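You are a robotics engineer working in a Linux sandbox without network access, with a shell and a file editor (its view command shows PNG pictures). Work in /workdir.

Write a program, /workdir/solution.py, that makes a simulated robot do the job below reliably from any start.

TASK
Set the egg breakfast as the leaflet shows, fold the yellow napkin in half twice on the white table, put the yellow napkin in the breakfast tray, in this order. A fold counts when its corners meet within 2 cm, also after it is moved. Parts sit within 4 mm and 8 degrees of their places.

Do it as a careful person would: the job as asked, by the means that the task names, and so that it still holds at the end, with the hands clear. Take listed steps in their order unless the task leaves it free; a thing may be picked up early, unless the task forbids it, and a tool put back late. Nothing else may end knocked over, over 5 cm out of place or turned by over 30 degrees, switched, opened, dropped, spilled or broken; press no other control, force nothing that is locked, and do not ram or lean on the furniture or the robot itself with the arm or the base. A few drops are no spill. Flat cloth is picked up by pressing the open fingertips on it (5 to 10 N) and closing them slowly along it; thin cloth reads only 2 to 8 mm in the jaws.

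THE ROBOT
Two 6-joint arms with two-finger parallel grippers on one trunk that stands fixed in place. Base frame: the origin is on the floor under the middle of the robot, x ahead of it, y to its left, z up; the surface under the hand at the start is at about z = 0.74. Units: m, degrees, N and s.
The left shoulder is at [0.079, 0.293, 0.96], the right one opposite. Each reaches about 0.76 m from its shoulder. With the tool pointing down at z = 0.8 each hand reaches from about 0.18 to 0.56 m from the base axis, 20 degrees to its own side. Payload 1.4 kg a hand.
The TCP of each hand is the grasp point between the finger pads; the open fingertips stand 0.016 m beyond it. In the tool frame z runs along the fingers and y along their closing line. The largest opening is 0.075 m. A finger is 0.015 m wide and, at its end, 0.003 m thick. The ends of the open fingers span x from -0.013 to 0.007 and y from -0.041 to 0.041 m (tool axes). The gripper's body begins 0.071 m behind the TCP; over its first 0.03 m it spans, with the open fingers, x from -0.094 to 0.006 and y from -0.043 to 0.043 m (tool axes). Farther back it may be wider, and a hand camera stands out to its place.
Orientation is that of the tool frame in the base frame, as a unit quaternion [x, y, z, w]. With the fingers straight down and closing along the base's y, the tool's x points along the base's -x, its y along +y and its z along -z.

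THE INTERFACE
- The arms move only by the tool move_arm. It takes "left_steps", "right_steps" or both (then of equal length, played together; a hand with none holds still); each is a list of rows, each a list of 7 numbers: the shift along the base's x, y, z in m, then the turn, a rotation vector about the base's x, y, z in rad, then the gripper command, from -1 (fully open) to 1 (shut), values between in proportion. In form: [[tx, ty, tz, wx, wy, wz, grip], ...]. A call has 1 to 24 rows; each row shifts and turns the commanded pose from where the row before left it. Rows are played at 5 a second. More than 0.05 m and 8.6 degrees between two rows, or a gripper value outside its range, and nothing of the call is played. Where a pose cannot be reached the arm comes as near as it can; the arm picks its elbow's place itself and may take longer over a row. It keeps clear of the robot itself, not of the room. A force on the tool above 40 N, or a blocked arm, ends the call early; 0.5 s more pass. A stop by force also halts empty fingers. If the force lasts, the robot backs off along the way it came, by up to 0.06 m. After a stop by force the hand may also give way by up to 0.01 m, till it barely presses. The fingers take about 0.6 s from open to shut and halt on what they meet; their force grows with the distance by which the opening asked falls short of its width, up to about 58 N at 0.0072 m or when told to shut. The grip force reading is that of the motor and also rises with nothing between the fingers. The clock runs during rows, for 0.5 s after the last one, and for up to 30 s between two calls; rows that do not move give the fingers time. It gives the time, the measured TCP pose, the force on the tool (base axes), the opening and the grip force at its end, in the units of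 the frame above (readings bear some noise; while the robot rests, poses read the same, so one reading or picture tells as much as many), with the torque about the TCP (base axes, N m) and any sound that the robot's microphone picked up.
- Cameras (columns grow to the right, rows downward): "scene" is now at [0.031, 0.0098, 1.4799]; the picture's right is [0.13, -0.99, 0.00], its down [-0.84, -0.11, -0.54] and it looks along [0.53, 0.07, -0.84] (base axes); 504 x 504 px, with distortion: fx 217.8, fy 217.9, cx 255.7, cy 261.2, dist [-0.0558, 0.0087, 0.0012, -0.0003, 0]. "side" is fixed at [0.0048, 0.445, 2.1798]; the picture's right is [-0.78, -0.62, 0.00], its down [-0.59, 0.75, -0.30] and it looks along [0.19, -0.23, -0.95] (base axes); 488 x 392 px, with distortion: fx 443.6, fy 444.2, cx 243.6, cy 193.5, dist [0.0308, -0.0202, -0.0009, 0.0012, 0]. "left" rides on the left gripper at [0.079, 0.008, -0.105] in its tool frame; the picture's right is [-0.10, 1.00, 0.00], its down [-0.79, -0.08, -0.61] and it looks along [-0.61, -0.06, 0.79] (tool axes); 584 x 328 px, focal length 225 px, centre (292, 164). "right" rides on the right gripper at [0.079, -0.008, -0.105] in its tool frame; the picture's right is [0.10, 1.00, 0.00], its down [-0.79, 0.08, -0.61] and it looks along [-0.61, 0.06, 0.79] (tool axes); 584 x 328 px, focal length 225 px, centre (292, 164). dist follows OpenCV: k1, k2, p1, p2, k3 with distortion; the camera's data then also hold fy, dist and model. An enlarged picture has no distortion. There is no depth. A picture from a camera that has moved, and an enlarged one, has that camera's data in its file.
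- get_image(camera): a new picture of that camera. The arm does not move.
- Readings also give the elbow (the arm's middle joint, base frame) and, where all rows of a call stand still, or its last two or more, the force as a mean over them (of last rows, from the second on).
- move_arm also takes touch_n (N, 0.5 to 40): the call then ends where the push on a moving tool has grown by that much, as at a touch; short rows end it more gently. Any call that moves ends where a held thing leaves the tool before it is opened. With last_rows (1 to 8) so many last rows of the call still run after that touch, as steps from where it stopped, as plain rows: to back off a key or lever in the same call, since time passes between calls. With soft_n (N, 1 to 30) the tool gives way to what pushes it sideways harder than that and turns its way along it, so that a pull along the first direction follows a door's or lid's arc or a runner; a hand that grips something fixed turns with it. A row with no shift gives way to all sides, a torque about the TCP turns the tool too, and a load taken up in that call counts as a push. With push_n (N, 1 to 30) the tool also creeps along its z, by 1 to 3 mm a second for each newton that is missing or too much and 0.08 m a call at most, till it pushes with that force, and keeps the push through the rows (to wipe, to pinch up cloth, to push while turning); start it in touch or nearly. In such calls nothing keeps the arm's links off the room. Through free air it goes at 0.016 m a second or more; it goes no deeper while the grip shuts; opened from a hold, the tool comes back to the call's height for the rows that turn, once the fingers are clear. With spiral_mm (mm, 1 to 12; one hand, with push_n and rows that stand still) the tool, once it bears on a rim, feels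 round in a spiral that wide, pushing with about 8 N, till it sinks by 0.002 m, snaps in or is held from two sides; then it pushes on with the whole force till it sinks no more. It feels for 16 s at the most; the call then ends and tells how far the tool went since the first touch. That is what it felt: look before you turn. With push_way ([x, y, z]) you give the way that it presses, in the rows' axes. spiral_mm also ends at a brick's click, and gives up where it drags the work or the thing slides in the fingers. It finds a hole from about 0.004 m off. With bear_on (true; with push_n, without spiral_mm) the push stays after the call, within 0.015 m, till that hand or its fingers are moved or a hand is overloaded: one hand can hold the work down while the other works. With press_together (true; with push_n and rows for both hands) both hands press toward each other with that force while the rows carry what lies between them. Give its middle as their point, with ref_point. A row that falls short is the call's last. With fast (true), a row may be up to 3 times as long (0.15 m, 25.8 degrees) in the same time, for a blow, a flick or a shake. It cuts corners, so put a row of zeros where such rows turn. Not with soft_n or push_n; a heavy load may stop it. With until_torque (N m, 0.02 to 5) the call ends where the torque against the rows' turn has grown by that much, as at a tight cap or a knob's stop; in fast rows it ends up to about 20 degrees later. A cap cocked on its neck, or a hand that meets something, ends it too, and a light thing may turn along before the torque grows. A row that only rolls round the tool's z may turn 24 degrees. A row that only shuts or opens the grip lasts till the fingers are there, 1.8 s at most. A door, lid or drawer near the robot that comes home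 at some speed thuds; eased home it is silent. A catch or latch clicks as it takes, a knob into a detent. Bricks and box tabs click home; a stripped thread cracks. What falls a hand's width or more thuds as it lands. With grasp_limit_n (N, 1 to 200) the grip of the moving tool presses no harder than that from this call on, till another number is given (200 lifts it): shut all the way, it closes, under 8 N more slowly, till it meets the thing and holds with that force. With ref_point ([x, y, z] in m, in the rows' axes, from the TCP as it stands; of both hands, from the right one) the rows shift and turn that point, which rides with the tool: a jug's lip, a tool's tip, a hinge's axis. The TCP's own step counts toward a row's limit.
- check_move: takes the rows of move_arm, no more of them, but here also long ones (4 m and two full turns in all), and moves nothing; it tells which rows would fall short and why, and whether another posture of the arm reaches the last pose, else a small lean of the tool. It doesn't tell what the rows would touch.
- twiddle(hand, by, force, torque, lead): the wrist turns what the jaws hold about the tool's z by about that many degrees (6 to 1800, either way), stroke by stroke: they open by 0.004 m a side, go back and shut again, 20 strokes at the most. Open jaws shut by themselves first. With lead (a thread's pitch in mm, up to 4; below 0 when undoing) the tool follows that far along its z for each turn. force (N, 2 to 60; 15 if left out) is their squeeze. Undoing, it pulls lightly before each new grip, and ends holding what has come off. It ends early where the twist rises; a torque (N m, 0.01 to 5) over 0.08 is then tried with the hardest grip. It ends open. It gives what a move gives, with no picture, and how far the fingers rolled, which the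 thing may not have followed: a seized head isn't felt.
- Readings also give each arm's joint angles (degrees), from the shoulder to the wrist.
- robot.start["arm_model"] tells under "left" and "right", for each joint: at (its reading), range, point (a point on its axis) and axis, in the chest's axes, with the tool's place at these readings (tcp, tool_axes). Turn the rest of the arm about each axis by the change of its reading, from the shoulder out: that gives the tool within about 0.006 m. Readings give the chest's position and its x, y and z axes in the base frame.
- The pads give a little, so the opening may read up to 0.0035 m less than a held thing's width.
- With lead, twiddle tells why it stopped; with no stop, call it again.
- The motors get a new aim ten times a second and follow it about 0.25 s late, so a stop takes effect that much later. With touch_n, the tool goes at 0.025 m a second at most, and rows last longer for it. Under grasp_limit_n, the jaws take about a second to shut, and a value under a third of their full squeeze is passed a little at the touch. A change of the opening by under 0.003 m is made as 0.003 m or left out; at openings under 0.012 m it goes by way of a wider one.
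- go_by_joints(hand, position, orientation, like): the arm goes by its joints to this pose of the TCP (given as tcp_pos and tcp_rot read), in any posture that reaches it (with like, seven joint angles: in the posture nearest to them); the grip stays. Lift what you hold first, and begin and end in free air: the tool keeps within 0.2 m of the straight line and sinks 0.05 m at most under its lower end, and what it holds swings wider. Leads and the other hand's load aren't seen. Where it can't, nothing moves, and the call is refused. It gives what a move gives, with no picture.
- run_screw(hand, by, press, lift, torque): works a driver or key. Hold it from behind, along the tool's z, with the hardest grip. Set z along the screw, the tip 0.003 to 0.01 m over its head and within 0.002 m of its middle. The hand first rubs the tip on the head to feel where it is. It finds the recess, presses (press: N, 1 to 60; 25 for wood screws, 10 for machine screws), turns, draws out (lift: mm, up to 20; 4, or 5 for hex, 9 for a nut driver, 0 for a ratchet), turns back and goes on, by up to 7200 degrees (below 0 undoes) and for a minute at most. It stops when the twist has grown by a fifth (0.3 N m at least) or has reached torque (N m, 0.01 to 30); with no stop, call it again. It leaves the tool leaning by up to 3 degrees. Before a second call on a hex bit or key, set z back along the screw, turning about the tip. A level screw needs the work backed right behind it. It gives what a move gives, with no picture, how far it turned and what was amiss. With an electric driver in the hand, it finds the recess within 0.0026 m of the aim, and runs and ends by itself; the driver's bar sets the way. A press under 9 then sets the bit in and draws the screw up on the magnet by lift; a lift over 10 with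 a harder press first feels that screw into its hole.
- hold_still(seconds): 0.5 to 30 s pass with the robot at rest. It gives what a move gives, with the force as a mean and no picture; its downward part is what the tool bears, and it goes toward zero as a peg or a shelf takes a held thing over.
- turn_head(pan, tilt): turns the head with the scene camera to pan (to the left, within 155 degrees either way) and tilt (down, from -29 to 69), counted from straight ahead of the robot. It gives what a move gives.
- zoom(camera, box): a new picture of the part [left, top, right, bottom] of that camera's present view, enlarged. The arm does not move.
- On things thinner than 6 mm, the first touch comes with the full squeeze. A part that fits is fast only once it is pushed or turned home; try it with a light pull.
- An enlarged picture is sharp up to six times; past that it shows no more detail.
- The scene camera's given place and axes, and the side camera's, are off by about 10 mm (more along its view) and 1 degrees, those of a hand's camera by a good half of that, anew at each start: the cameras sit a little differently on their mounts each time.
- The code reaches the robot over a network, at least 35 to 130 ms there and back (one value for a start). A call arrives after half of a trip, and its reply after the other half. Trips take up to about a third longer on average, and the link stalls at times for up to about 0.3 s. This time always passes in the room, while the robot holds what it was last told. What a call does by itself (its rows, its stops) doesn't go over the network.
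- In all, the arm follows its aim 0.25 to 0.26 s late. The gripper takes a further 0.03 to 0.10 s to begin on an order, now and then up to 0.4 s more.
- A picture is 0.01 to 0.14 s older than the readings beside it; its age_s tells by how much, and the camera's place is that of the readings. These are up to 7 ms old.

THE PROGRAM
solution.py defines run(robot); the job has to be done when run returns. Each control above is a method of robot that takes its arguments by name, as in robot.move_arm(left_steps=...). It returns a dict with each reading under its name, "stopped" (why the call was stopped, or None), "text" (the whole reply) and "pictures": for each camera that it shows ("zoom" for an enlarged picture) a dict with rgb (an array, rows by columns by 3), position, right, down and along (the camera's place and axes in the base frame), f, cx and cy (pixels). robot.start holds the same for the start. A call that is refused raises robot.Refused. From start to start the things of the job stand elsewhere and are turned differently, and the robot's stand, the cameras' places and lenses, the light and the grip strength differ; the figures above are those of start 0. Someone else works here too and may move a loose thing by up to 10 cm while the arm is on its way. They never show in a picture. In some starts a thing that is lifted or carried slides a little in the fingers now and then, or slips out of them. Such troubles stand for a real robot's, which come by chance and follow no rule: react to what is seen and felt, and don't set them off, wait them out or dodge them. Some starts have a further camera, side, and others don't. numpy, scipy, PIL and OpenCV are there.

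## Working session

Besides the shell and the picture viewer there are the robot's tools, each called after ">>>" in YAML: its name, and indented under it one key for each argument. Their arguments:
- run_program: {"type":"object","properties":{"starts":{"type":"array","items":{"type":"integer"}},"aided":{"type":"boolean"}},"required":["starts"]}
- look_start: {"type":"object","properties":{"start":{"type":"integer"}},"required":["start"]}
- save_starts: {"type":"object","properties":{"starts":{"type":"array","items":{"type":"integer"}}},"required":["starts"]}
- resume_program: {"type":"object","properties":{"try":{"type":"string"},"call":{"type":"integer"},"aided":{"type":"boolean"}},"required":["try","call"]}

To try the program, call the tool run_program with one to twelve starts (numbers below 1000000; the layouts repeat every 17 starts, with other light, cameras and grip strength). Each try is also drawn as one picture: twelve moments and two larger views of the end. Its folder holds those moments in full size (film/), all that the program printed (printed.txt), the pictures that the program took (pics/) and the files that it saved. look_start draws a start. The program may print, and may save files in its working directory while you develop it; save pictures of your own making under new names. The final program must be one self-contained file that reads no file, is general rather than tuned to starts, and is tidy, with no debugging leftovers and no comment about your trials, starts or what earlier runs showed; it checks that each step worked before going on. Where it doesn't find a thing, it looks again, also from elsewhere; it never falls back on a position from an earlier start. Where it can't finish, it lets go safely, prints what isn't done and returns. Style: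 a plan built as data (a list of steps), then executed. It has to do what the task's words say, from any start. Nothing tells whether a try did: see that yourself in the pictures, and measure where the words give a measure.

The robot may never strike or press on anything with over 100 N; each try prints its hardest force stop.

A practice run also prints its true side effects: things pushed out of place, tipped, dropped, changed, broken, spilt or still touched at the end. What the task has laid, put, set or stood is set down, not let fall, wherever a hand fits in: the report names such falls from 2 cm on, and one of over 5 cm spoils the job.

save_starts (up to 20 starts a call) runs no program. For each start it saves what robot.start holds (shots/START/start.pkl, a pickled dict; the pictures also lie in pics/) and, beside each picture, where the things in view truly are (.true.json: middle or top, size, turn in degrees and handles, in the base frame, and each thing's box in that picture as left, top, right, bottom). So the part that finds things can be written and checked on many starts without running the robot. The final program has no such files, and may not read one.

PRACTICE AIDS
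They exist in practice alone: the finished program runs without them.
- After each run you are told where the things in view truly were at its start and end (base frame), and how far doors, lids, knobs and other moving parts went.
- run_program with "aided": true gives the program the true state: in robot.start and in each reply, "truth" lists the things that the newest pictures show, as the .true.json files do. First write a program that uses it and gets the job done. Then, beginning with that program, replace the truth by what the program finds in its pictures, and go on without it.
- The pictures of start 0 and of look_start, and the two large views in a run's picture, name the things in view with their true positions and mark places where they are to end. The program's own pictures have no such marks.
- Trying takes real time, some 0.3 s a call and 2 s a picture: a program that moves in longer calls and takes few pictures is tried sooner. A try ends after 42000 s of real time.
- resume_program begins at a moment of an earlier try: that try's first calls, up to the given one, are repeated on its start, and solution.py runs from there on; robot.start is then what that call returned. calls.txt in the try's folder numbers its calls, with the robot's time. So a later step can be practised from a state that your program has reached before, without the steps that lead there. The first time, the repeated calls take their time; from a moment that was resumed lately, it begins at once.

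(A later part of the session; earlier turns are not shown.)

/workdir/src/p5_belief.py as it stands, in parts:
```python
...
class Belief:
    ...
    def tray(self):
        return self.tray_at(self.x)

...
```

```bash
cd /workdir; cat src/p1_math.py src/p4_robot.py
```

```text
"""Sets the egg breakfast, folds the napkin twice and lays it in the tray.

Everything is found by fitting the outlines of known shapes to camera pictures.  Poses are 4 x 4
matrices in the base frame; lengths are metres and angles radians, unless a name says degrees.
"""
import cv2
import numpy as np
from scipy.ndimage import maximum_filter, uniform_filter1d
from scipy.spatial.transform import Rotation

MM = 1e-3
DEG = np.pi / 180
TABLE = 0.74
X, Y, Z = np.eye(3)


class Trouble(Exception):
    """A step didn't go as planned."""


# ---------------------------------------------------------------- geometry

def unit(v):
    v = np.asarray(v, float)
    return v / (np.linalg.norm(v, axis=-1, keepdims=True) + 1e-12)


def norm(v):
    return float(np.linalg.norm(v))


def wrap(angle):
    return (angle + np.pi) % (2 * np.pi) - np.pi


def heading(v):
    return float(np.arctan2(v[1], v[0]))


def rot(vector):
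    return cv2.Rodrigues(np.asarray(vector, float))[0]


def rotvec(matrix):
    return Rotation.from_matrix(matrix[:3, :3]).as_rotvec()


def pose(position=(0, 0, 0), rotation=None):
    T = np.eye(4)
    T[:3, 3] = position
    if rotation is not None:
        T[:3, :3] = rotation
    return T


def inv(T):
    return pose(-T[:3, :3].T @ T[:3, 3], T[:3, :3].T)


def apply(T, points):
    return np.asarray(points) @ T[:3, :3].T + T[:3, 3]


def shifted(T, by):
    return pose(T[:3, 3] + by, T[:3, :3])


def nudge(x, pivot):
    """The motion that turns by x[3:] about the pivot and then shifts by x[:3]."""
    R = rot(x[3:])
    return pose(pivot + x[:3] - R @ pivot, R)


def motion(T, pivot):
    """The inverse of nudge."""
    return np.r_[apply(T, pivot) - pivot, rotvec(T)]


def blend(A, B, share):
    return nudge(share * motion(B @ inv(A), A[:3, 3]), A[:3, 3]) @ A


def spread(shift, turn):
    """The covariance of a pose from its standard deviations."""
    return np.diag(np.r_[np.ones(3) * shift, np.ones(3) * turn] ** 2)


def pointing(yaw, tilt=0.0, lean=0.0):
    """A tool rotation: fingers down, tipped towards the heading yaw by tilt and to its left by lean."""
    return rot(yaw * Z) @ rot(lean * X) @ rot(-tilt * Y) @ np.diag([-1.0, 1.0, -1.0])


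def segment(a, b, n):
    """Points along a straight edge, each with the step to the next."""
    a, b = np.asarray(a, float), np.asarray(b, float)
    return np.c_[a + (np.arange(n)[:, None] + 0.5) / n * (b - a), np.tile((b - a) / n, (n, 1))]


def circle(centre, radius, n):
    """Points and steps round a level circle, anticlockwise."""
    a = np.arange(n) * 2 * np.pi / n
    c, s = np.cos(a), np.sin(a)
    return np.c_[centre + radius * np.c_[c, s, 0 * a], a[1] * radius * np.c_[-s, c, 0 * a]]


def backwards(edges):
    return edges * [1, 1, 1, -1, -1, -1]



def box(x0, x1, y0, y1, z0=TABLE, z1=TABLE):
    return np.array([[x, y, z] for x in (x0, x1) for y in (y0, y1) for z in (z0, z1)])


def outside(points, low, high):
    """The signed distances of points from a box."""
    d = np.maximum(low - points, points - high)
    return np.linalg.norm(np.maximum(d, 0), axis=-1) + np.minimum(d.max(-1), 0)

# ---------------------------------------------------------------- the robot

OPEN = 75 * MM
TIP = 16 * MM * Z


class Arm:
    """One arm's kinematics and readings, and the aim that its soft joints need to reach a pose."""
    UPPER, FORE, WRIST, HAND = 0.264, np.array([0.245, 0, 0.06]), 0.074, np.array([0.044, 0, 0.1664])
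    FLANGE = np.array([[0, 0, 1.0], [0, 1, 0], [-1, 0, 0]])
    LOW, HIGH = np.radians([[-140, -85, 24, -86, -86, -115], [140, 114, 165, 86, 86, 115]])
    FRICTION = np.radians([0.3, 0.85, 0.6, 0.5, 0.35, 0.4])
    STIFFNESS = np.array([80, 80, 80, 10, 10, 10])
    SHELL = MM * np.array([[-44, 0, -125, 38], [86, -8, -114, 17], [60, -8, -110, 8], [35, -8, -105, 8]] +
                          [[x, y, -91, 20] for x in (-12, -44, -76) for y in (-36, 0, 36)])
    FINGER = MM * np.array([[5, 1.5, 14, 2], [-3, 1.5, 14, 2], [4, 3, 3, 3.5], [-12, 3, 4, 3.5], [2, 4, -10, 5],
                            [-12, 4, -10, 5], [-26, 4, -10, 5], [-1, 8, -26, 8], [-22, 8, -26, 8], [-42, 7, -27, 7],
                            [-5, 12, -48, 12], [-32, 12, -48, 12], [-62, 11, -49, 11], [-80, 11, -62, 11]])
    BACKLASH = np.radians([0.18, 0, 0, 0.05, 0.07, 0.1])

    def __init__(self, side, start):
        self.side, self.sign = side, 1 if side == 'left' else -1
        self.base = np.array(start['chest position']) + [0.06, 0.3 * self.sign, 0]
        self.errors = np.zeros(15)
        self.read(start)
        self.aim, self.goal, self.way, self.opening = self.forward(self.q), self.q, np.zeros(6), OPEN
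        self.push = np.zeros(3)
        self.lag = np.c_[np.zeros(6), self.FRICTION]
        self.doubt = np.array([np.diag([f, f / 4]) ** 2 for f in self.FRICTION])
        self.mount = inv(self.aim) @ Picture.placed(start['pictures'][side])

    def read(self, reply):
        turn = Rotation.from_quat(reply[self.side + '_tcp_rot']).as_matrix()
        self.q = self.inverse(pose(reply[self.side + '_tcp_pos'], turn))
        self.gap = reply[self.side + '_finger_gap']
        self.force = np.array(reply[self.side + '_wrist_force'])

    def links(self, q):
        """The places of the elbow, of the wrist's two joints and of its motor, and the tool's pose."""
        plane = rot(q[0] * Z)
        elbow = self.base + plane @ (0.02 * X + self.UPPER * rot(q[1] * Y) @ Z)
        knuckle = elbow + plane @ rot((q[1] + q[2] - np.pi / 2) * Y) @ self.FORE
        hand = plane @ rot((q[1] + q[2] + q[3] - np.pi / 2) * Y)
        wrist = knuckle + self.WRIST * hand[:, 0]
        R = hand @ rot(q[4] * Z) @ rot(q[5] * X) @ self.FLANGE
        return elbow, knuckle, wrist, wrist + 0.065 * hand[:, 2], pose(wrist + R @ self.HAND, R)

    def forward(self, q):
        return self.links(q)[-1]

    def spheres(self, T, opening):
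        """Centres and radii of spheres that make up the arm with its tool at T, the fingers last."""
        elbow, knuckle, wrist, motor, _ = self.links(self.inverse(T))
        shares = np.linspace(0, 1, 7)[:, None]
        crook = elbow + 0.3 * rot(0.5 * unit(np.cross(knuckle - elbow, elbow - self.base))) @ (knuckle - elbow)
        links = np.vstack([self.base + shares * (elbow - self.base), crook + shares * (knuckle - crook), wrist, motor])
        radii = np.array([60, 45, 40, 40, 40, 48, 55, 52, 46, 40, 40, 40, 42, 44, 42, 44]) * MM
        hand = np.vstack([self.SHELL * [1, -self.sign, 1, 1]] +
                         [(self.FINGER + [0, opening / 2, 0, 0]) * [1, side, 1, 1] for side in (-1, 1)])
        return np.vstack([links, apply(T, hand[:, :3])]), np.r_[radii, hand[:, 3]]

    def guard(self, T):
        """How far the arm stays from the room that the robot keeps free round its deck, mast and shoulder."""
        centres, radii = self.spheres(T, OPEN)
        radii[[13, 17]] += 10 * MM
        radii[-2 * len(self.FINGER):] += 12 * MM
        centres, radii = centres[9:], radii[9:]
        deck = outside(centres, [-1, -0.427, 0.788], [0.16, 0.427, 0.848])
        mast = np.hypot(centres[:, 0] + 0.038, centres[:, 1]) - 0.02
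        shoulder = np.linalg.norm(np.maximum(centres - self.base, [-1, -1, 0]), axis=1) - 0.056
        return float((np.min([deck, mast, shoulder], axis=0) - radii).min())

    def inverse(self, T):
        """The joint angles for a pose; beyond the arm's reach the elbow is under its limit."""
        wrist = apply(T, -self.HAND) - self.base
        swing = heading(wrist)
        M = rot(-swing * Z) @ T[:3, :3] @ self.FLANGE.T
        pitch = np.arctan2(-M[2, 0], M[0, 0])
        out = np.hypot(wrist[0], wrist[1]) - 0.02 - self.WRIST * np.cos(pitch)
        up = wrist[2] + self.WRIST * np.sin(pitch)
        fore = norm(self.FORE)
        cosine = (out ** 2 + up ** 2 - self.UPPER ** 2 - fore ** 2) / (2 * self.UPPER * fore)
        bend = np.arccos(max(cosine, -1)) if cosine < 1 else -np.sqrt(2 * cosine - 2)
        shoulder = np.arctan2(out, up) - np.arctan2(fore * np.sin(bend), self.UPPER + fore * np.cos(bend))
        elbow = bend + np.arctan2(self.FORE[2], self.FORE[0])
        return np.array([swing, shoulder, elbow, wrap(pitch + np.pi / 2 - shoulder - elbow),
                         np.arcsin(np.clip(M[1, 0], -1, 1)), np.arctan2(-M[1, 2], M[1, 1])])

    def slip(self, q, errors):
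        """How far the links stand from the motors' angles: by a fixed offset and by their weight."""
        upper, fore, hand = np.sin(q[1]), np.sin(q[1] + q[2] - 0.24), np.sin(q[1] + q[2] + q[3])
        return errors[:6] + np.r_[0, errors[6:9] * [upper + 0.6 * fore, fore + 0.4 * hand, hand], 0, 0]

    def true(self, q, errors):
        """Where the tool truly is at these motor angles, given the errors of the joints and the base."""
        return nudge(errors[9:], self.base) @ self.forward(q + self.slip(q, errors) - self.way * self.BACKLASH)

    @property
    def pose(self):
        return self.true(self.q, self.errors)

    @property
    def target(self):
        """The true pose that the tool was last sent to."""
        return self.true(self.goal, self.errors)

    def joints(self, T):
        """The motor angles that bring the tool truly to a pose."""
        q = self.inverse(inv(nudge(self.errors[9:], self.base)) @ T)
        return q - self.slip(q - self.errors[:6], self.errors) + self.way * self.BACKLASH

    def margin(self, T):
        """How far the joints stay from their limits at a pose; below zero it is out of reach."""
        q = self.joints(T)
        return float(np.minimum(q - self.LOW, self.HIGH - q).min())

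    def line(self, T, speed=0.12, start=None):
        """Poses, one for each row, that ease along the straight line to T."""
        start = self.target if start is None else start
        step = motion(T @ inv(start), start[:3, 3])
        return [blend(start, T, s) for s in eased(max(norm(step[:3]), 0.25 * norm(step[3:])), speed)]

    def sweep(self, T, speed=0.18, rise=0.0):
        """Poses that ease to T by an even turn of all joints, with the shoulder raised on the way."""
        a, b = self.inverse(self.target), self.inverse(T)
        length = max(norm(T[:3, 3] - self.target[:3, 3]), np.abs((b - a) * [0.45, 0.4, 0.35, 0.25, 0.25, 0.25]).max())
        return [self.forward(a + s * (b - a) - rise * (1 - (2 * s - 1) ** 4) * np.eye(6)[1])
                for s in eased(length + 0.6 * rise, speed)]

    def aim_at(self, T):
        """The pose to command: each joint is aimed past its goal by as much as it trails."""
        step = self.joints(T) - self.goal
        self.way = np.where(np.abs(step) > 0.04 * DEG, np.sign(step), self.way)
        self.goal = np.where(np.abs(step) > 0.04 * DEG, self.joints(T), self.goal)
        return self.forward(self.goal + self.lag[:, 0] + self.way * self.lag[:, 1] + self.give(self.goal))

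    def give(self, q):
        """How far the joints give way when the fingertips exert the push."""
        if not self.push.any():
            return np.zeros(6)
        tips = np.array([apply(self.forward(q + step), TIP) for step in 1e-5 * np.eye(7, 6)])
        return (tips[:6] - tips[6]) / 1e-5 @ self.push / self.STIFFNESS

    def learn(self, before):
        """Updates the joints' lags after a free move from the angles `before`."""
        trailing = self.inverse(self.aim) - self.q
        travel = norm(self.q - before)
        for j, way in enumerate(self.way):
            self.doubt[j] += np.diag([0.3, 0.15]) ** 2 * self.FRICTION[j] ** 2 * (0.05 + min(travel, 1))
            h = np.array([1, way])
            noise = 0.06 * DEG if way else self.FRICTION[j]
            gain = self.doubt[j] @ h / (h @ self.doubt[j] @ h + noise ** 2)
            self.lag[j] += gain * (trailing[j] - h @ self.lag[j])
            self.doubt[j] -= np.outer(gain, h @ self.doubt[j])
        self.lag[:, 1] = np.clip(self.lag[:, 1], 0.3 * self.FRICTION, 2.5 * self.FRICTION)

    def lose_track(self):
        """Guesses the command after the robot has changed it by itself."""
        self.goal = self.q
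        self.aim = self.forward(self.q + self.way * self.lag[:, 1])
        self.lag[:, 0] = 0
        self.doubt[:, 0, 0] += (2 * self.FRICTION) ** 2


def eased(length, speed):
    """The shares of a way that are done after each row, with a soft start and end."""
    n = max(1, int(np.ceil(5 * length / speed + min(2.0, length / (3 * MM)) - 1)))
    rates = np.minimum(np.minimum(np.arange(n) + 1, n - np.arange(n)), 2.5)
    return np.cumsum(rates) / rates.sum()


def grip_command(opening):
    return float(np.clip(1 - 2 * opening / OPEN, -1, 1))


class Body:
    """Both arms and the cameras."""

    def __init__(self, robot):
        self.robot = robot
        self.left, self.right = self.arms = [Arm(side, robot.start) for side in ('left', 'right')]
        self.lenses = dict(robot.start['pictures'])

    def call(self, control, **arguments):
        reply = getattr(self.robot, control)(**arguments)
        for arm in self.arms:
            arm.read(reply)
        return reply

    def play(self, aims, openings=None, **options):
        """Commands the aims, a list of poses for each arm, row by row.  Returns the last reply."""
        rows = {arm: [] for arm in aims}
        for k in range(max(map(len, aims.values()))):
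            steps = {}
            for arm, path in aims.items():
                aim = path[min(k, len(path) - 1)]
                steps[arm], arm.aim = motion(aim @ inv(arm.aim), arm.aim[:3, 3]), aim
                if openings and arm in openings:
                    arm.opening = openings[arm][min(k, len(openings[arm]) - 1)]
            parts = 1 + int(max(max(norm(s[:3]) / 0.049, norm(s[3:]) / (8.4 * DEG)) for s in steps.values()))
            for arm, step in steps.items():
                rows[arm] += [[*(step / parts).tolist(), grip_command(arm.opening)]] * parts
        count = len(next(iter(rows.values())))
        size = int(np.ceil(count / np.ceil(count / 24)))
        for k in range(0, count, size):
            reply = self.call('move_arm', **{arm.side + '_steps': r[k:k + size] for arm, r in rows.items()}, **options)
            short = "robot's body" in reply['text']
            if reply['stopped'] or short:
                break
        if reply['stopped'] or short:
            for arm in aims:
                arm.lose_track()
        if short:
            raise Trouble('an arm came too near the robot itself')
        return reply

    def move(self, paths, openings=None, rest=0, free=True, **options):
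        """Takes the tools along true poses.  Only a move through free air teaches the joints' lags."""
        before = {arm: arm.q for arm in paths}
        for arm, path in paths.items():
            if arm.margin(path[-1]) < -1.5 * DEG:
                raise Trouble(f'the {arm.side} arm cannot reach there')
        aims = {arm: [arm.aim_at(T) for T in path + path[-1:] * rest] for arm, path in paths.items()}
        reply = self.play(aims, openings, **options)
        if reply['stopped'] and free:
            raise Trouble('a move was stopped: ' + str(reply['stopped']))
        for arm in paths:
            if free:
                arm.learn(before[arm])
        return reply

    def settle(self, targets, within=0.6 * MM, tries=4):
        """Corrects the tools until they rest at their targets."""
        for _ in range(tries):
            off = {arm: T for arm, T in targets.items() if norm(arm.pose[:3, 3] - T[:3, 3]) > within}
            if not off:
                break
            for arm in off:
                arm.goal = arm.q
            self.move({arm: [T] for arm, T in off.items()}, rest=1)

    def grip(self, arm, opening, rows=1, **options):
        """Changes the opening evenly over so many rows."""
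        openings = np.linspace(min(arm.opening, OPEN), opening, rows + 1)[1:]
        return self.play({arm: [arm.aim] * rows}, {arm: openings}, **options)

    def picture(self, camera, box=None):
        """The camera's whole picture, or an enlarged part of it."""
        if box is None:
            return Picture(self.robot.get_image(camera=camera)['pictures'][camera])
        return Picture(self.robot.zoom(camera=camera, box=[int(round(v)) for v in box])['pictures']['zoom'])
```

```bash
cd /workdir; cat src/p5_belief.py src/p7_cell.py src/dev.py; sed -n 95,105p src/x_face.py; cat tmp/tw.py; cat tmp/fake.py
```

```text
# ---------------------------------------------------------------- calibration

class Belief:
    """A Kalman filter over the tray's pose and the errors of the cameras' mounts and of the arms."""
    SCENE, TRAY = slice(0, 6), slice(6, 9)
    JOINTS, MOUNT = {'left': slice(9, 24), 'right': slice(30, 45)}, {'left': slice(24, 30), 'right': slice(45, 51)}

    def __init__(self, body):
        self.body = body
        joints, sag = np.radians([0.8, 1, 1, 2, 2, 2]), np.radians([0.4, 0.6, 0.3])
        base, mount = np.r_[[4 * MM] * 3, [0.3 * DEG] * 3], np.r_[3 * MM, 3 * MM, 6 * MM, [0.35 * DEG] * 3]
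        scene = np.r_[7 * MM, 7 * MM, 15 * MM, [0.8 * DEG] * 3]
        self.P = np.diag(np.r_[scene, np.zeros(3), np.tile(np.r_[joints, sag, base, mount], 2)] ** 2)
        self.x = np.zeros(len(self.P))

    @property
    def tray(self):
        return self.tray_at(self.x)

    def tray_at(self, x):
        east, north, turn = x[self.TRAY]
        return pose([east, north, TABLE], rot(turn * Z))

    def put_tray(self, T, shift=8 * MM, turn=3 * DEG):
        """Forgets where the tray was, and takes T as the new guess."""
        self.x[self.TRAY] = T[0, 3], T[1, 3], heading(T[:, 0])
        self.P[self.TRAY], self.P[:, self.TRAY] = 0, 0
        self.P[self.TRAY, self.TRAY] = np.diag([shift, shift, turn]) ** 2

    def mount(self, arm, x):
        return arm.mount @ nudge(x[self.MOUNT[arm.side]], np.zeros(3))

    def camera(self, arm, x):
        """The true pose of an arm's camera or, with no arm, of the scene camera."""
        if arm is None:
            return Picture.placed(self.body.lenses['scene']) @ nudge(x[self.SCENE], np.zeros(3))
        return arm.true(arm.q, x[self.JOINTS[arm.side]]) @ self.mount(arm, x)

    def look(self, arm=None, around=None):
        """A picture with its true pose: the whole view, or one enlarged to hold the points `around`."""
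        name = arm.side if arm else 'scene'
        lens, camera = self.body.lenses[name], self.camera(arm, self.x)
        picture = self.body.picture(name, None if around is None else frame(lens, apply(inv(camera), around)))
        if arm:
            arm.q = arm.inverse(picture.pose @ inv(arm.mount))
        picture.pose = self.camera(arm, self.x)
        if arm:
            fingers = Fingers(arm.gap)
            for part in fingers.both(fingers.HULL) + fingers.both(fingers.ROOT):
                picture.block(apply(arm.pose, part), 4 * picture.f / lens['f'])
        return picture

    def observe(self, pictures, shape, relative, slack, within, pivot=None, least=0.3):
        """Fits a shape whose pose in the camera's frame is relative(x), and learns from a good fit."""
        camera = pictures[0].pose
        T = camera @ relative(self.x)
        pivot = T[:3, 3] if pivot is None else pivot
        steps = 1e-5 * np.eye(len(self.x))
        H = np.array([motion(camera @ relative(self.x + step) @ inv(T), pivot) for step in steps]).T / 1e-5
        S = H @ self.P @ H.T + slack
        fit = Fit(shape, pictures, T, S, within, pivot)
        if fit.support < least or fit.count < 20 or fit.strain > 60:
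            return None
        gain = self.P @ H.T @ np.linalg.inv(S)
        self.x += gain @ fit.x
        self.P -= gain @ (S - fit.covariance) @ gain.T
        for arm in self.body.arms:
            arm.errors = self.x[self.JOINTS[arm.side]].copy()
        return fit

    def see_tray(self, arm, pictures, within):
        """Learns from pictures of the tray, and corrects their poses by it."""
        slack = spread(1.2 * MM, 0.25 * DEG) if arm else spread(0.6 * MM, 0.15 * DEG)
        fit = self.observe(pictures, TRAY, lambda x: inv(self.camera(arm, x)) @ self.tray_at(x), slack, within)
        if fit:
            for picture in pictures:
                picture.pose = self.tray @ inv(fit.pose) @ picture.pose
        return fit

    def see_fingers(self, arm, picture):
        """Learns from the fingers' outline how the hand's camera is mounted."""
        blocked, picture.blocked = picture.blocked, np.zeros_like(picture.blocked)
        fit = self.observe([picture], Fingers(arm.gap), lambda x: inv(self.mount(arm, x)),
                           spread(0.3 * MM, 0.1 * DEG), 8 * MM)
        picture.pose, picture.blocked = self.camera(arm, self.x), blocked
        return fit


def frame(lens, points):
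    """The box of a camera's picture, in its own proportions, that holds points of the camera's frame."""
    size = np.array(lens['rgb'].shape[1::-1], float)
    pixels = points[:, :2] / np.maximum(points[:, 2:], 0.02) * lens['f'] + [lens['cx'], lens['cy']]
    low, high = np.clip(pixels.min(0), 0, size), np.clip(pixels.max(0), 0, size)
    half = size * max(((high - low) / size).max(), 1 / 6) / 2
    middle = np.clip((low + high) / 2, half, size - half)
    return np.r_[middle - half, middle + half]

# ---------------------------------------------------------------- the work cell

SAFE = TABLE + 0.14


class Thing:
    """A shape at a pose."""

    def __init__(self, shape, T):
        self.shape, self.pose = shape, T

    def distance(self, points):
        return self.shape.distance(apply(inv(self.pose), points))


class Cell:
    """The robot together with what it knows of itself and of the tray."""

    def __init__(self, robot):
        self.body = Body(robot)
        self.belief = Belief(self.body)
        self.things = []
        self.near, self.left = 0.0, 1.0

    def clearance(self, arm, T, opening, without=(), touching=False):
        """How far an arm with its tool at T stays from the table, the tray and the things.

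        With `touching`, the fingers may touch the table and the tray's floor.
        """
        centres, radii = arm.spheres(T, opening)
        wall, floor = TRAY.distances(apply(inv(self.belief.tray), centres))
        floor = np.minimum(floor, outside(centres, [self.near, -2, 0], [2, self.left, TABLE]))
        if touching:
            floor[-2 * len(arm.FINGER):] = 1
        gaps = [wall, floor] + [thing.distance(centres) for thing in self.things if thing not in without]
        return float((np.min(gaps, axis=0) - radii).min())

    def apart(self, poses, opening=OPEN):
        """How far the arms stay from each other; one with no pose given stays where it is."""
        (a, ra), (b, rb) = (arm.spheres(poses[arm] if arm in poses else arm.target, opening) for arm in self.body.arms)
        return float((np.linalg.norm(a[:, None] - b, axis=2) - ra[:, None] - rb).min())

    def travel(self, targets, openings=None, load=0.0, speed=0.18):
        """Swings tools to their targets, as high as it takes to pass all else with a load that long."""
        paths = {}
        for arm, T in targets.items():
            if arm.margin(T) < 0:
                raise Trouble(f'the {arm.side} arm cannot reach there')

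            def room(P):
                return min(self.clearance(arm, shifted(P, -load * Z), OPEN), arm.guard(P), self.apart({arm: P}))

            wanted = min(30 * MM, room(arm.target) - MM, room(T) - MM)
            options = [arm.sweep(T, speed, rise * DEG) for rise in (0, 6, 13, 22, 35)]
            paths[arm] = max(options, key=lambda path: min(wanted, *map(room, path)))
        return self.body.move(paths, openings and {arm: [opening] for arm, opening in openings.items()}, rest=1)

    def park(self, *arms):
        """Swings arms to the sides, out of the scene camera's view of the table."""
        self.travel({arm: arm.forward(np.radians([72 * arm.sign, 14, 82, 80, 0, 0])) for arm in arms}, speed=0.22)

    def tray_view(self, arm, turn, tilt, lean, distance):
        """A reachable pose, clear of the table, from which the hand's camera has the tray in view."""
        centre = self.belief.tray[:3, 3]
        outward = unit((centre - arm.base) * [1, 1, 0])
        R = pointing(heading(outward) + turn * DEG, tilt * DEG, lean * DEG)
        position = centre - R @ (arm.mount[:3, 3] + distance * unit([-0.35, 0, 1]))
        position[2] = max(position[2], SAFE)
        for back in np.arange(0, 0.4, 0.02):
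            T = pose(position - back * outward, R)
            if arm.margin(T) > 4 * DEG:
                return T
        return None

    def calibrate(self, arm, views):
        body, belief, good = self.body, self.belief, 0
        for view in views:
            T = self.tray_view(arm, *view)
            if T is None:
                continue
            self.travel({arm: T})
            picture = belief.look(arm)
            belief.see_fingers(arm, picture)
            fit = belief.see_tray(arm, [picture], 40 * MM if good == 0 else 15 * MM)
            good += fit is not None
        return good

# ---- development only
import pickle, time, traceback, base64, zlib
np.set_printoptions(precision=2,suppress=True,linewidth=220,legacy='1.25')
def strip(r):
    return {a:(b if a!='pictures' else {c:{x:y for x,y in d.items() if x!='rgb'} for c,d in b.items()}) for a,b in r.items() if a!='text'}
class Recorder:
    def __init__(s,robot):
        s.robot=robot; s.start=robot.start; s.Refused=robot.Refused; s.log=[('start',{},strip(robot.start))]; s.truth={}; s.lines=[]; s.t=0; s.t0=time.time(); s.note(robot.start)
    def note(s,r):
        s.t=r.get('t',s.t)
        if 'truth' in r:
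            s.seen=r['truth']
            for n in {t['name'] for t in r['truth']}: s.truth[n]=[t for t in r['truth'] if t['name']==n]
    def __getattr__(s,name):
        def call(**k):
            r=getattr(s.robot,name)(**k); s.log.append((name,k,dict(strip(r),text=r.get('text','')[:3000]))); s.note(r)
            odd=[l for l in r.get('text','').split('\n') if l.strip() and not l.startswith(('t:','left_','right_','chest','head','truth','picture','zoom','scene')) and 'joints allow' not in l]
            if odd and name not in ('zoom','get_image'): s.say('!!',name,' | '.join(odd)[:300])
            return r
        return call
    def say(s,*a): s.lines.append(f'[{len(s.log)-1} t={s.t:.0f} r={time.time()-s.t0:.0f}] '+' '.join(map(str,a)))
def recorded(fn):
    def run(robot):
        rec=Recorder(robot)
        try: fn(rec)
        except Exception: print(traceback.format_exc()[-1500:])
        finally: pickle.dump(rec.log,open('log.pkl','wb')); open('log.txt','w').write('\n'.join(rec.lines)+'\n')
    return run
def mm(v): return np.round(np.asarray(v)*1000,1)
def true_pose(t): return pose([t['centre'][0],t['centre'][1],TABLE],rot(t['yaw']*DEG*Z))
SIG={0: [0.46, -0.02], 1: [0.444, -0.028], 2: [0.522, -0.155], 3: [0.502, -0.083], 4: [0.393, -0.063], 5: [0.479, -0.115], 6: [0.467, -0.162], 7: [0.455, -0.119], 8: [0.491, -0.028], 9: [0.526, -0.123], 10: [0.525, -0.217], 11: [0.406, -0.057], 12: [0.461, -0.113], 13: [0.41, -0.108], 14: [0.477, -0.071], 15: [0.404, -0.137], 16: [0.495, -0.242]}
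def layout(robot):
    c=np.array(robot.truth['breakfast tray'][0]['centre'][:2]); return min(SIG,key=lambda i:norm(c-SIG[i]))
    K=corners(robot); by={a:np.clip(np.r_[(K[i]-K[j])[:2],0],-.03,.03) for a,i,j in ((L,1,2),(R,0,3))}
    follow(c,keys([(xe+.005,.012,0)],by),.04,'placed',rest=1); c.shots('placed'); eyes(c,[L,R],0)
    T={a:a.target for a in (L,R)}; c.body.move({a:[jaw(T[a],o) for o in (.008,.016,.016)] for a in T},{a:[.016] for a in T},free=False)
    out={a:-unit(T[a][:3,2]*[1,1,0]) for a in T}
    follow(c,{a:[solve(c,a,apply(jaw(T[a],.016),END)+by,T[a][:3,:3],(15,15,15),.016) for by in (.035*out[a]+.012*Z,.05*out[a]+.06*Z)] for a in T},.05,'let go'); c.park(L,R); c.shots('fold 1')
def prepare(robot,sides=('left','right')):
    c=setup(robot,sides); virtual(c); top=robot.truth['white table'][0]['top']; c.near,c.left=top[0]-.34,top[1]+.7
    view=box(c.near-.02,c.near+.44,c.left-.44,c.left+.06,TABLE,TABLE+.05)
    def shots(label): c.belief.look(None,view); robot.say('   ',label,k3(robot),offs(corners(robot)),robot.truth['yellow napkin'][0].get('top_z'))
    c.shots=shots; return c
FAKE=False
import sys
exec(open('src/off.py').read()); exec(open('src/x_cloth.py').read()); exec(open('src/x_face.py').read())
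st_=pickle.load(open('shots/0/start.pkl','rb')); R=Arm('right',st_); L=Arm('left',st_)
def ok(a,P,M):
    T=put(P,M,END); 
    if a.margin(T)<5*DEG or a.guard(T)<10*MM: return False
    c,r=a.spheres(T,4*MM); return (c[:-28,2]-r[:-28]).min()>TABLE+.008
keys={'hung':(.02,.36),'k1':(.065,.295),'k2':(.13,.23),'half':(.2,.165),'back':(.12,.115),'placed':(.022,.01)}
for yl in (.51,.46,.41,.31):
  for way in (0,12):
    f=level(way*DEG); n=np.cross(Z,f); O=np.array([.35,yl-.205,TABLE]); out=[]
    for name,(s,z) in keys.items():
        P=O+s*f-.135*n+z*Z; row=[]
        for roll in (0,20):
            best=None
            for nu in range(-30,61,6):
                fl=[k for k in range(0,100,12) if ok(R,P,rot(way*DEG*Z)@rot(k*DEG*Y)@flat(nu,0,-1,roll))]
                if fl: best=f'{nu}({fl[0]}-{fl[-1]})'; break
            row.append(best)
        out.append(f'{name} {row[0]}/{row[1]}')
    print(yl,way,' '.join(out))
# dry run with a fake robot: ideal kinematics, no pictures
import sys
exec(open('src/off.py').read()); exec(open('src/dev.py').read()); exec(open('src/x_cloth.py').read()); exec(open('src/x_face.py').read()); exec(open('src/x_cone.py').read()); exec(open('src/x_two.py').read()); exec(open('src/x_fold.py').read()); exec(open(sys.argv[1]).read())
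import os
class Fake:
    class Refused(Exception): pass
    def __init__(s,i):
        s.start=pickle.load(open(f'shots/{i}/start.pkl','rb')); tr=json.load(open(f'shots/{i}/pics/000_scene.true.json')); s.start['truth']=tr if isinstance(tr,list) else tr['things']
        s.T={a:pose(s.start[a+'_tcp_pos'],Rotation.from_quat(s.start[a+'_tcp_rot']).as_matrix()) for a in ('left','right')}; s.t=0
    def move_arm(s,left_steps=(),right_steps=(),**k):
        r=dict(stopped=None,text='')
        for a,rows in (('left',left_steps),('right',right_steps)):
            for w in rows: s.T[a]=nudge(np.array(w[:6]),s.T[a][:3,3])@s.T[a]
            r.update({a+'_tcp_pos':s.T[a][:3,3],a+'_tcp_rot':Rotation.from_matrix(s.T[a][:3,:3]).as_quat(),a+'_finger_gap':.002,a+'_wrist_force':[0,0,0],a+'_gripper_force':0})
        s.t+=.2*max(len(left_steps),len(right_steps))+.5; r['t']=s.t
        return r
def setup(robot,sides):
    c=Cell(robot); c.belief.put_tray(true_pose(robot.truth['breakfast tray'][0])); c.park(*c.body.arms); return c
def shot(*a): pass
Arm.give=lambda s,q:np.zeros(6)
Belief.look=lambda *a:None
FAKE=True
Arm.learn=lambda s,b:None
Arm.FRICTION=Arm.FRICTION*1e-3
for i in map(int,sys.argv[2:]):
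    f=Fake(i); os.chdir('tmp'); run(f); os.chdir('..'); print(i,open('tmp/log.txt').read()[-int(os.environ.get('N',300)):])
```

```bash
cd /workdir
cat tmp/lab.py; cat runs/021_start13/log.txt | cut -c1-230
```

```text
# python3 tmp/lab.py RUN scale cols "label1,label2" starts...   scene zooms by label (label:n = n-th such); label+L / label+R = next hand picture
import sys,re,pickle,glob,cv2,numpy as np
run,scale,cols,labels=sys.argv[1],float(sys.argv[2]),int(sys.argv[3]),sys.argv[4].split(','); ims=[]
for s in sys.argv[5:]:
    d=f'runs/{run}_start{s}'; log=pickle.load(open(d+'/log.pkl','rb')); files=sorted(glob.glob(d+'/pics/*.png')); nums=sorted({int(f.split('/')[-1].split('_')[0]) for f in files})
    ks=[k for k,l in enumerate(log) if l[2].get('pictures')]; num=dict(zip(ks,nums)) if len(ks)==len(nums) else dict(zip(ks[::-1],nums[::-1]))
    lines=open(d+'/log.txt').read().split('\n')
    for lab in labels:
        m=re.match(r'([^:+<]+)(?::(\d+))?(?:([+<])([LR])(\d*))?$',lab); name,n,way,hand,skip=m.groups(); n=int(n or 0); skip=int(skip or 0)
        hit=[int(l[1:].split()[0]) for l in lines if re.search(r'\] +'+re.escape(name)+r' \[\[',l)] or [int(l[1:].split()[0]) for l in lines if '] '+name in l]
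        im=None
        if len(hit)>n:
            k=hit[n]; cam='zoom'
            if hand:
                cam=dict(L='left',R='right')[hand]; c=[j for j in ks if cam in log[j][2]['pictures'] and (j>k if way=='+' else j<=k)]; c=c if way=='+' else c[::-1]; k=c[skip] if len(c)>skip else None
            if k in num:
                im=cv2.imread(f'{d}/pics/{num[k]:03d}_{cam}.png')
        if im is None: im=np.zeros((8,8,3),np.uint8)
        else:
            if hand: im=im[:,40:544]
            im=cv2.resize(im,None,fx=scale,fy=scale,interpolation=cv2.INTER_AREA if scale<=1 else cv2.INTER_CUBIC); cv2.putText(im,f'{s} {lab} {num[k]}',(2,12),0,.45,(0,0,255),1)
        ims.append(im)
rows=[ims[i:i+cols] for i in range(0,len(ims),cols)]; w=max(i.shape[1] for i in ims); M=[]
for r in rows:
    R=np.zeros((max(i.shape[0] for i in r),cols*w,3),np.uint8)
    for k,i in enumerate(r): R[:i.shape[0],k*w:k*w+i.shape[1]]=i
    M.append(R)
cv2.imwrite('tmp/m.png',np.vstack(M))
[0 t=0 r=0] variant [0.15 0.11 0.27] 0.045 47 12 130
[17 t=38 r=131] plan J0.1 turn 2 bulge 0 [ 234.8 -159.3    0. ] [91.3 42.7  0. ]
[22 t=50 r=199] touched [0. 0. 1.] depth 1 held 19.1 miss -5.2 sd 2.4 [ 2.4 -0.3 10.4] [l h-5 p79 x[0, 0, 0] m55 g181 c89 a480 J0][l h-5 p79 x[0, -11, 0] m28 g273 c49 a480 J1]
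[23 t=53 r=243] dragged [91.3 42.7] err [array([-2.8, -3. ,  2.6])] z20.5 F8.3 g0.0
[25 t=55 r=271]     brought [[652, 46, 0], [703, 401, 0], [345, 441, -3], [302, 94, 0]]  0.756
[28 t=65 r=312] touched [0. 0. 1.] depth 1 held 14.0 miss 5.9 sd 1.7 [-1.7 -3.2  5. ] [l h-48 p32 x[0, 0, 0] m29 g71 c47 a480 J0][l h-48 p32 x[0, 0, 0] m29 g71 c47 a480 J0]
[30 t=66 r=326] dragged [ 0. -0.] err [array([-0.2,  0. ,  2.2]), -0.0] z13.3 F6.5 g0.0
[32 t=68 r=344]     at edge [[652, 46, 0], [703, 401, 0], [345, 442, -3], [301, 93, 0]]  0.755
[37 t=81 r=398] touched [0. 0. 1.] depth 1 held 26.2 miss -7.1 sd 3.7 [-1.4 -0.5  9.8] [r h40 p55 x[0, 0, 0] m67 g44 c30 a196 J0]
[42 t=92 r=448] touched [0. 1. 0.] depth 1 held 16.2 miss -4.3 sd 4.3 [-0.2  6.2 -3.6] [l h-47 p27 x[0, 0, 0] m25 g39 c52 a198 J0]
[45 t=97 r=507] side grip [l h-47 p27 x[0, 0, 0] m25 g39 c52 a198 J0] err [ 0.2  3.1 -3. ] z18.3 F0.3 g1.7
[46 t=97 r=509] L holds [-18.4  21.1   9.3]
[47 t=103 r=584] sail m26 g39 [('z283.7 F-2.7 g1.7', [1, -1, -1], '[l h-48 p55 x[0, 0, 0] m32 g242 c204 a55 J0]')]
[48 t=103 r=586]     sail [[648, 65, 0], [546, 385, 2], [444, 225, 295], [295, 94, 10]]  1.035
[52 t=106 r=618]     before straddle [[646, 65, 0], [546, 384, 2], [444, 225, 295], [293, 98, 7]]  1.035
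[55 t=110 r=663] straddled [r h52 p49 x[-8, 3, -1] m54 g32 c30 a122 J1] z41.1 F1.9 g1.7
[56 t=110 r=664] R holds (tool) [42.5  0.6 -6.4]
[57 t=110 r=667]     both [[621, 55, 0], [550, 380, 2], [444, 226, 295], [289, 114, 5]]  1.035
[57 t=110 r=667] holds [(19.2, 22.1), (36.9, 22.0)]
[58 t=117 r=749] hung m7 g34 [('z370.4 F-2.3 g1.7', [-1, -4, 0], '[l h-37 p48 x[8, -23, 4] m7 g238 c204 a176 J2]'), ('z374.6 F-2.6 g1.7', [-2, 6, 2], '[r h51 p56 x[17, -29, 0] m7 g207 c204 a220 J3]')]
[59 t=117 r=751]     hung [[355, 54, 41], [404, 387, 38], [372, 387, 379], [390, 54, 345]]  1.12
[60 t=125 r=831] laid half m7 g198 [('z180.9 F-1.3 g1.7', [1, -3, 3], '[l h-57 p49 x[7, -11, 0] m8 g316 c187 a232 J1]'), ('z188.1 F1.7 g1.4', [0, 8, 9], '[r h19 p54 x[31, -9, -10] m7 g276 c114 a205 J5]')]
[61 t=125 r=835]     laid half [[371, 48, 0], [406, 399, 0], [569, 390, 186], [587, 53, 177]]  0.927
[64 t=130 r=914] came back m7 g86 [('z46.0 F2.5 g1.7', [-1, -3, 2], '[l h-49 p28 x[0, 0, 0] m26 g120 c63 a191 J0]'), ('z42.6 F0.5 g1.4', [0, 4, -4], '[r h-8 p44 x[0, 0, 0] m43 g86 c49 a163 J0]')]
[65 t=130 r=916]     came back [[372, 42, 0], [404, 394, 0], [435, 396, 46], [408, 50, 36]] 03:[-36, -8, -36] 12:[-31, -2, -46] 0.786
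[67 t=130 r=921] by [array([41. ,  5.5]), array([6. , 5.5]), array([-30.3,  -3. ]), array([-36. ,  -7.7])]
[68 t=134 r=971] placed m24 g38 [('z17.2 F2.4 g1.7', [-2, -3, 1], '[l h-48 p27 x[0, 0, 0] m24 g88 c44 a135 J0]'), ('z21.8 F3.0 g1.4', [2, 8, 2], '[r h-8 p41 x[0, 0, 0] m40 g38 c18 a138 J0]')]
[69 t=134 r=974]     placed [[351, 40, 0], [399, 391, 0], [403, 391, 17], [376, 45, 16]] 03:[-25, -5, -16] 12:[-4, 0, -17] 0.783
[73 t=138 r=1044] let go m39 g18 [('z85.1 F-1.9 g17.4', [1, 3, -1], '[r h-8 p42 x[0, 0, 0] m39 g48 c82 a85 J0]')]
[74 t=138 r=1046]     R gone [[349, 44, 0], [399, 391, 0], [403, 392, 18], [364, 54, 1]] 03:[-15, -10, -1] 12:[-4, -1, -18] 0.782
[76 t=142 r=1093] let go m24 g64 [('z85.5 F-0.2 g17.6', [0, 1, 1], '[l h-48 p27 x[0, 0, 0] m24 g65 c108 a85 J0]')]
[77 t=142 r=1094]     L gone [[349, 44, 0], [399, 392, 0], [395, 391, 2], [364, 54, 1]] 03:[-15, -10, -1] 12:[4, 1, -2] 0.782
[80 t=150 r=1122]     FOLD 1 [[349, 44, 0], [399, 392, 0], [395, 391, 2], [364, 54, 1]] 03:[-15, -10, -1] 12:[4, 1, -2] 0.782
[83 t=157 r=1171] touched [0. 0. 1.] depth 1 held 20.0 miss 2.1 sd 0.6 [-1.7 -0.7  8.5] [l h-48 p32 x[0, 0, 0] m32 g139 c13 a480 J0][l h-48 p32 x[0, 0, 0] m30 g139 c49 a480 J0]
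[87 t=161 r=1247] dragged [ 0.  43.5] err [array([ 0.8, -1.5,  2.8]), 14.5, 1.5] z15.8 F6.7 g0.0
[89 t=163 r=1284]     at edge [[343, 97, 0], [400, 443, -8], [396, 444, -3], [364, 108, 1]] 03:[-21, -11, -1] 12:[4, -1, -5] 0.776
[93 t=171 r=1341] touched [0. 1. 0.] depth 1 held 11.6 miss 2.4 sd 1.1 [ 0.   2.4 -3.2] [l h-47 p27 x[0, 0, 0] m24 g124 c52 a480 J0]
[96 t=175 r=1423] side grip [l h-47 p27 x[0, 0, 0] m24 g124 c52 a480 J0] err [-1.1  4.6 -4.1] z20.4 F2.9 g1.7
[97 t=175 r=1425] fold over: along 56.5 bite 16.3 yaw -8
[98 t=180 r=1507] top m21 g106 [('z167.5 F-2.8 g1.7', [1, 1, 2], '[l h-3 p37 x[0, 0, 0] m22 g107 c150 a480 J0]')]
[99 t=180 r=1510]     top [[340, 102, 0], [396, 300, 166], [373, 264, 159], [364, 110, 1]] 03:[-24, -8, -1] 12:[23, 36, 7] 0.917
[100 t=184 r=1580] over m21 g74 [('z49.5 F3.4 g1.7', [0, 1, 0], '[l h18 p28 x[0, 0, 0] m31 g74 c38 a301 J0]')]
[101 t=184 r=1584]     over [[340, 97, 0], [350, 124, 38], [355, 119, 26], [365, 100, 1]] 03:[-25, -3, -1] 12:[-5, 5, 12] 01:[-10, -27, -38] 32:[10, -19, -25] 0.788
[102 t=184 r=1586] by [  0.3 -20.5]
[103 t=187 r=1640] placed m29 g70 [('z30.1 F5.6 g1.7', [3, 0, 9], '[l h18 p28 x[0, 0, 0] m29 g70 c9 a287 J0]')]
[104 t=187 r=1642]     placed [[345, 83, 0], [354, 95, 19], [361, 94, 6], [368, 87, 1]] 03:[-23, -4, -1] 12:[-7, 1, 13] 01:[-9, -12, -19] 32:[7, -7, -5] 0.785
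[107 t=191 r=1701] let go m27 g39 [('z89.2 F-3.5 g19.9', [1, -1, 2], '[l h18 p28 x[0, 0, 0] m27 g39 c55 a251 J0]')]
[110 t=198 r=1725]     FOLD 2 [[335, 93, 0], [349, 105, 17], [351, 105, 1], [359, 95, 1]] 03:[-24, -2, -1] 12:[-2, 0, 16] 01:[-14, -12, -17] 32:[8, -10, 0] 0.782
[115 t=210 r=1848] touched [0. 0. 1.] depth 1 held 19.3 miss 2.9 sd 1.3 [-1.1  0.7  8. ] [l h-48 p32 x[0, 0, 0] m34 g123 c14 a480 J0][l h-48 p32 x[0, 0, 0] m29 g107 c54 a480 J0]
[119 t=216 r=1948] dragged [-15. 172.] err [array([-0.4, -1.5,  1.9]), 14.3, 0.0] z19.1 F5.4 g0.0
[121 t=218 r=1981]     at edge [[321, 275, 0], [336, 288, 16], [337, 287, 1], [347, 276, 1]] 03:[-26, -1, -1] 12:[-1, 1, 15] 01:[-15, -13, -16] 32:[10, -11, 0] 0.776
[125 t=225 r=2046] touched [0. 1. 0.] depth 1 held 10.2 miss 3.6 sd 0.5 [ 0.9  5.4 -3.6] [l h-47 p27 x[0, 0, 0] m24 g114 c52 a480 J0]
[126 t=228 r=2077] stuck [ -3.5  -1.8 -27.7]
[127 t=230 r=2109] stuck [ -4.7   2.8 -20.8]
```

```bash
cd /workdir; python3 tmp/lab.py 021 0.75 5 "sail,hung,laid half,came back,FOLD 1,top,over,placed:1,FOLD 2,lifted" 13 10; python3 -c "
from PIL import Image; print(Image.open('/workdir/tmp/m.png').size)"
```

```text
(1890, 1512)
```

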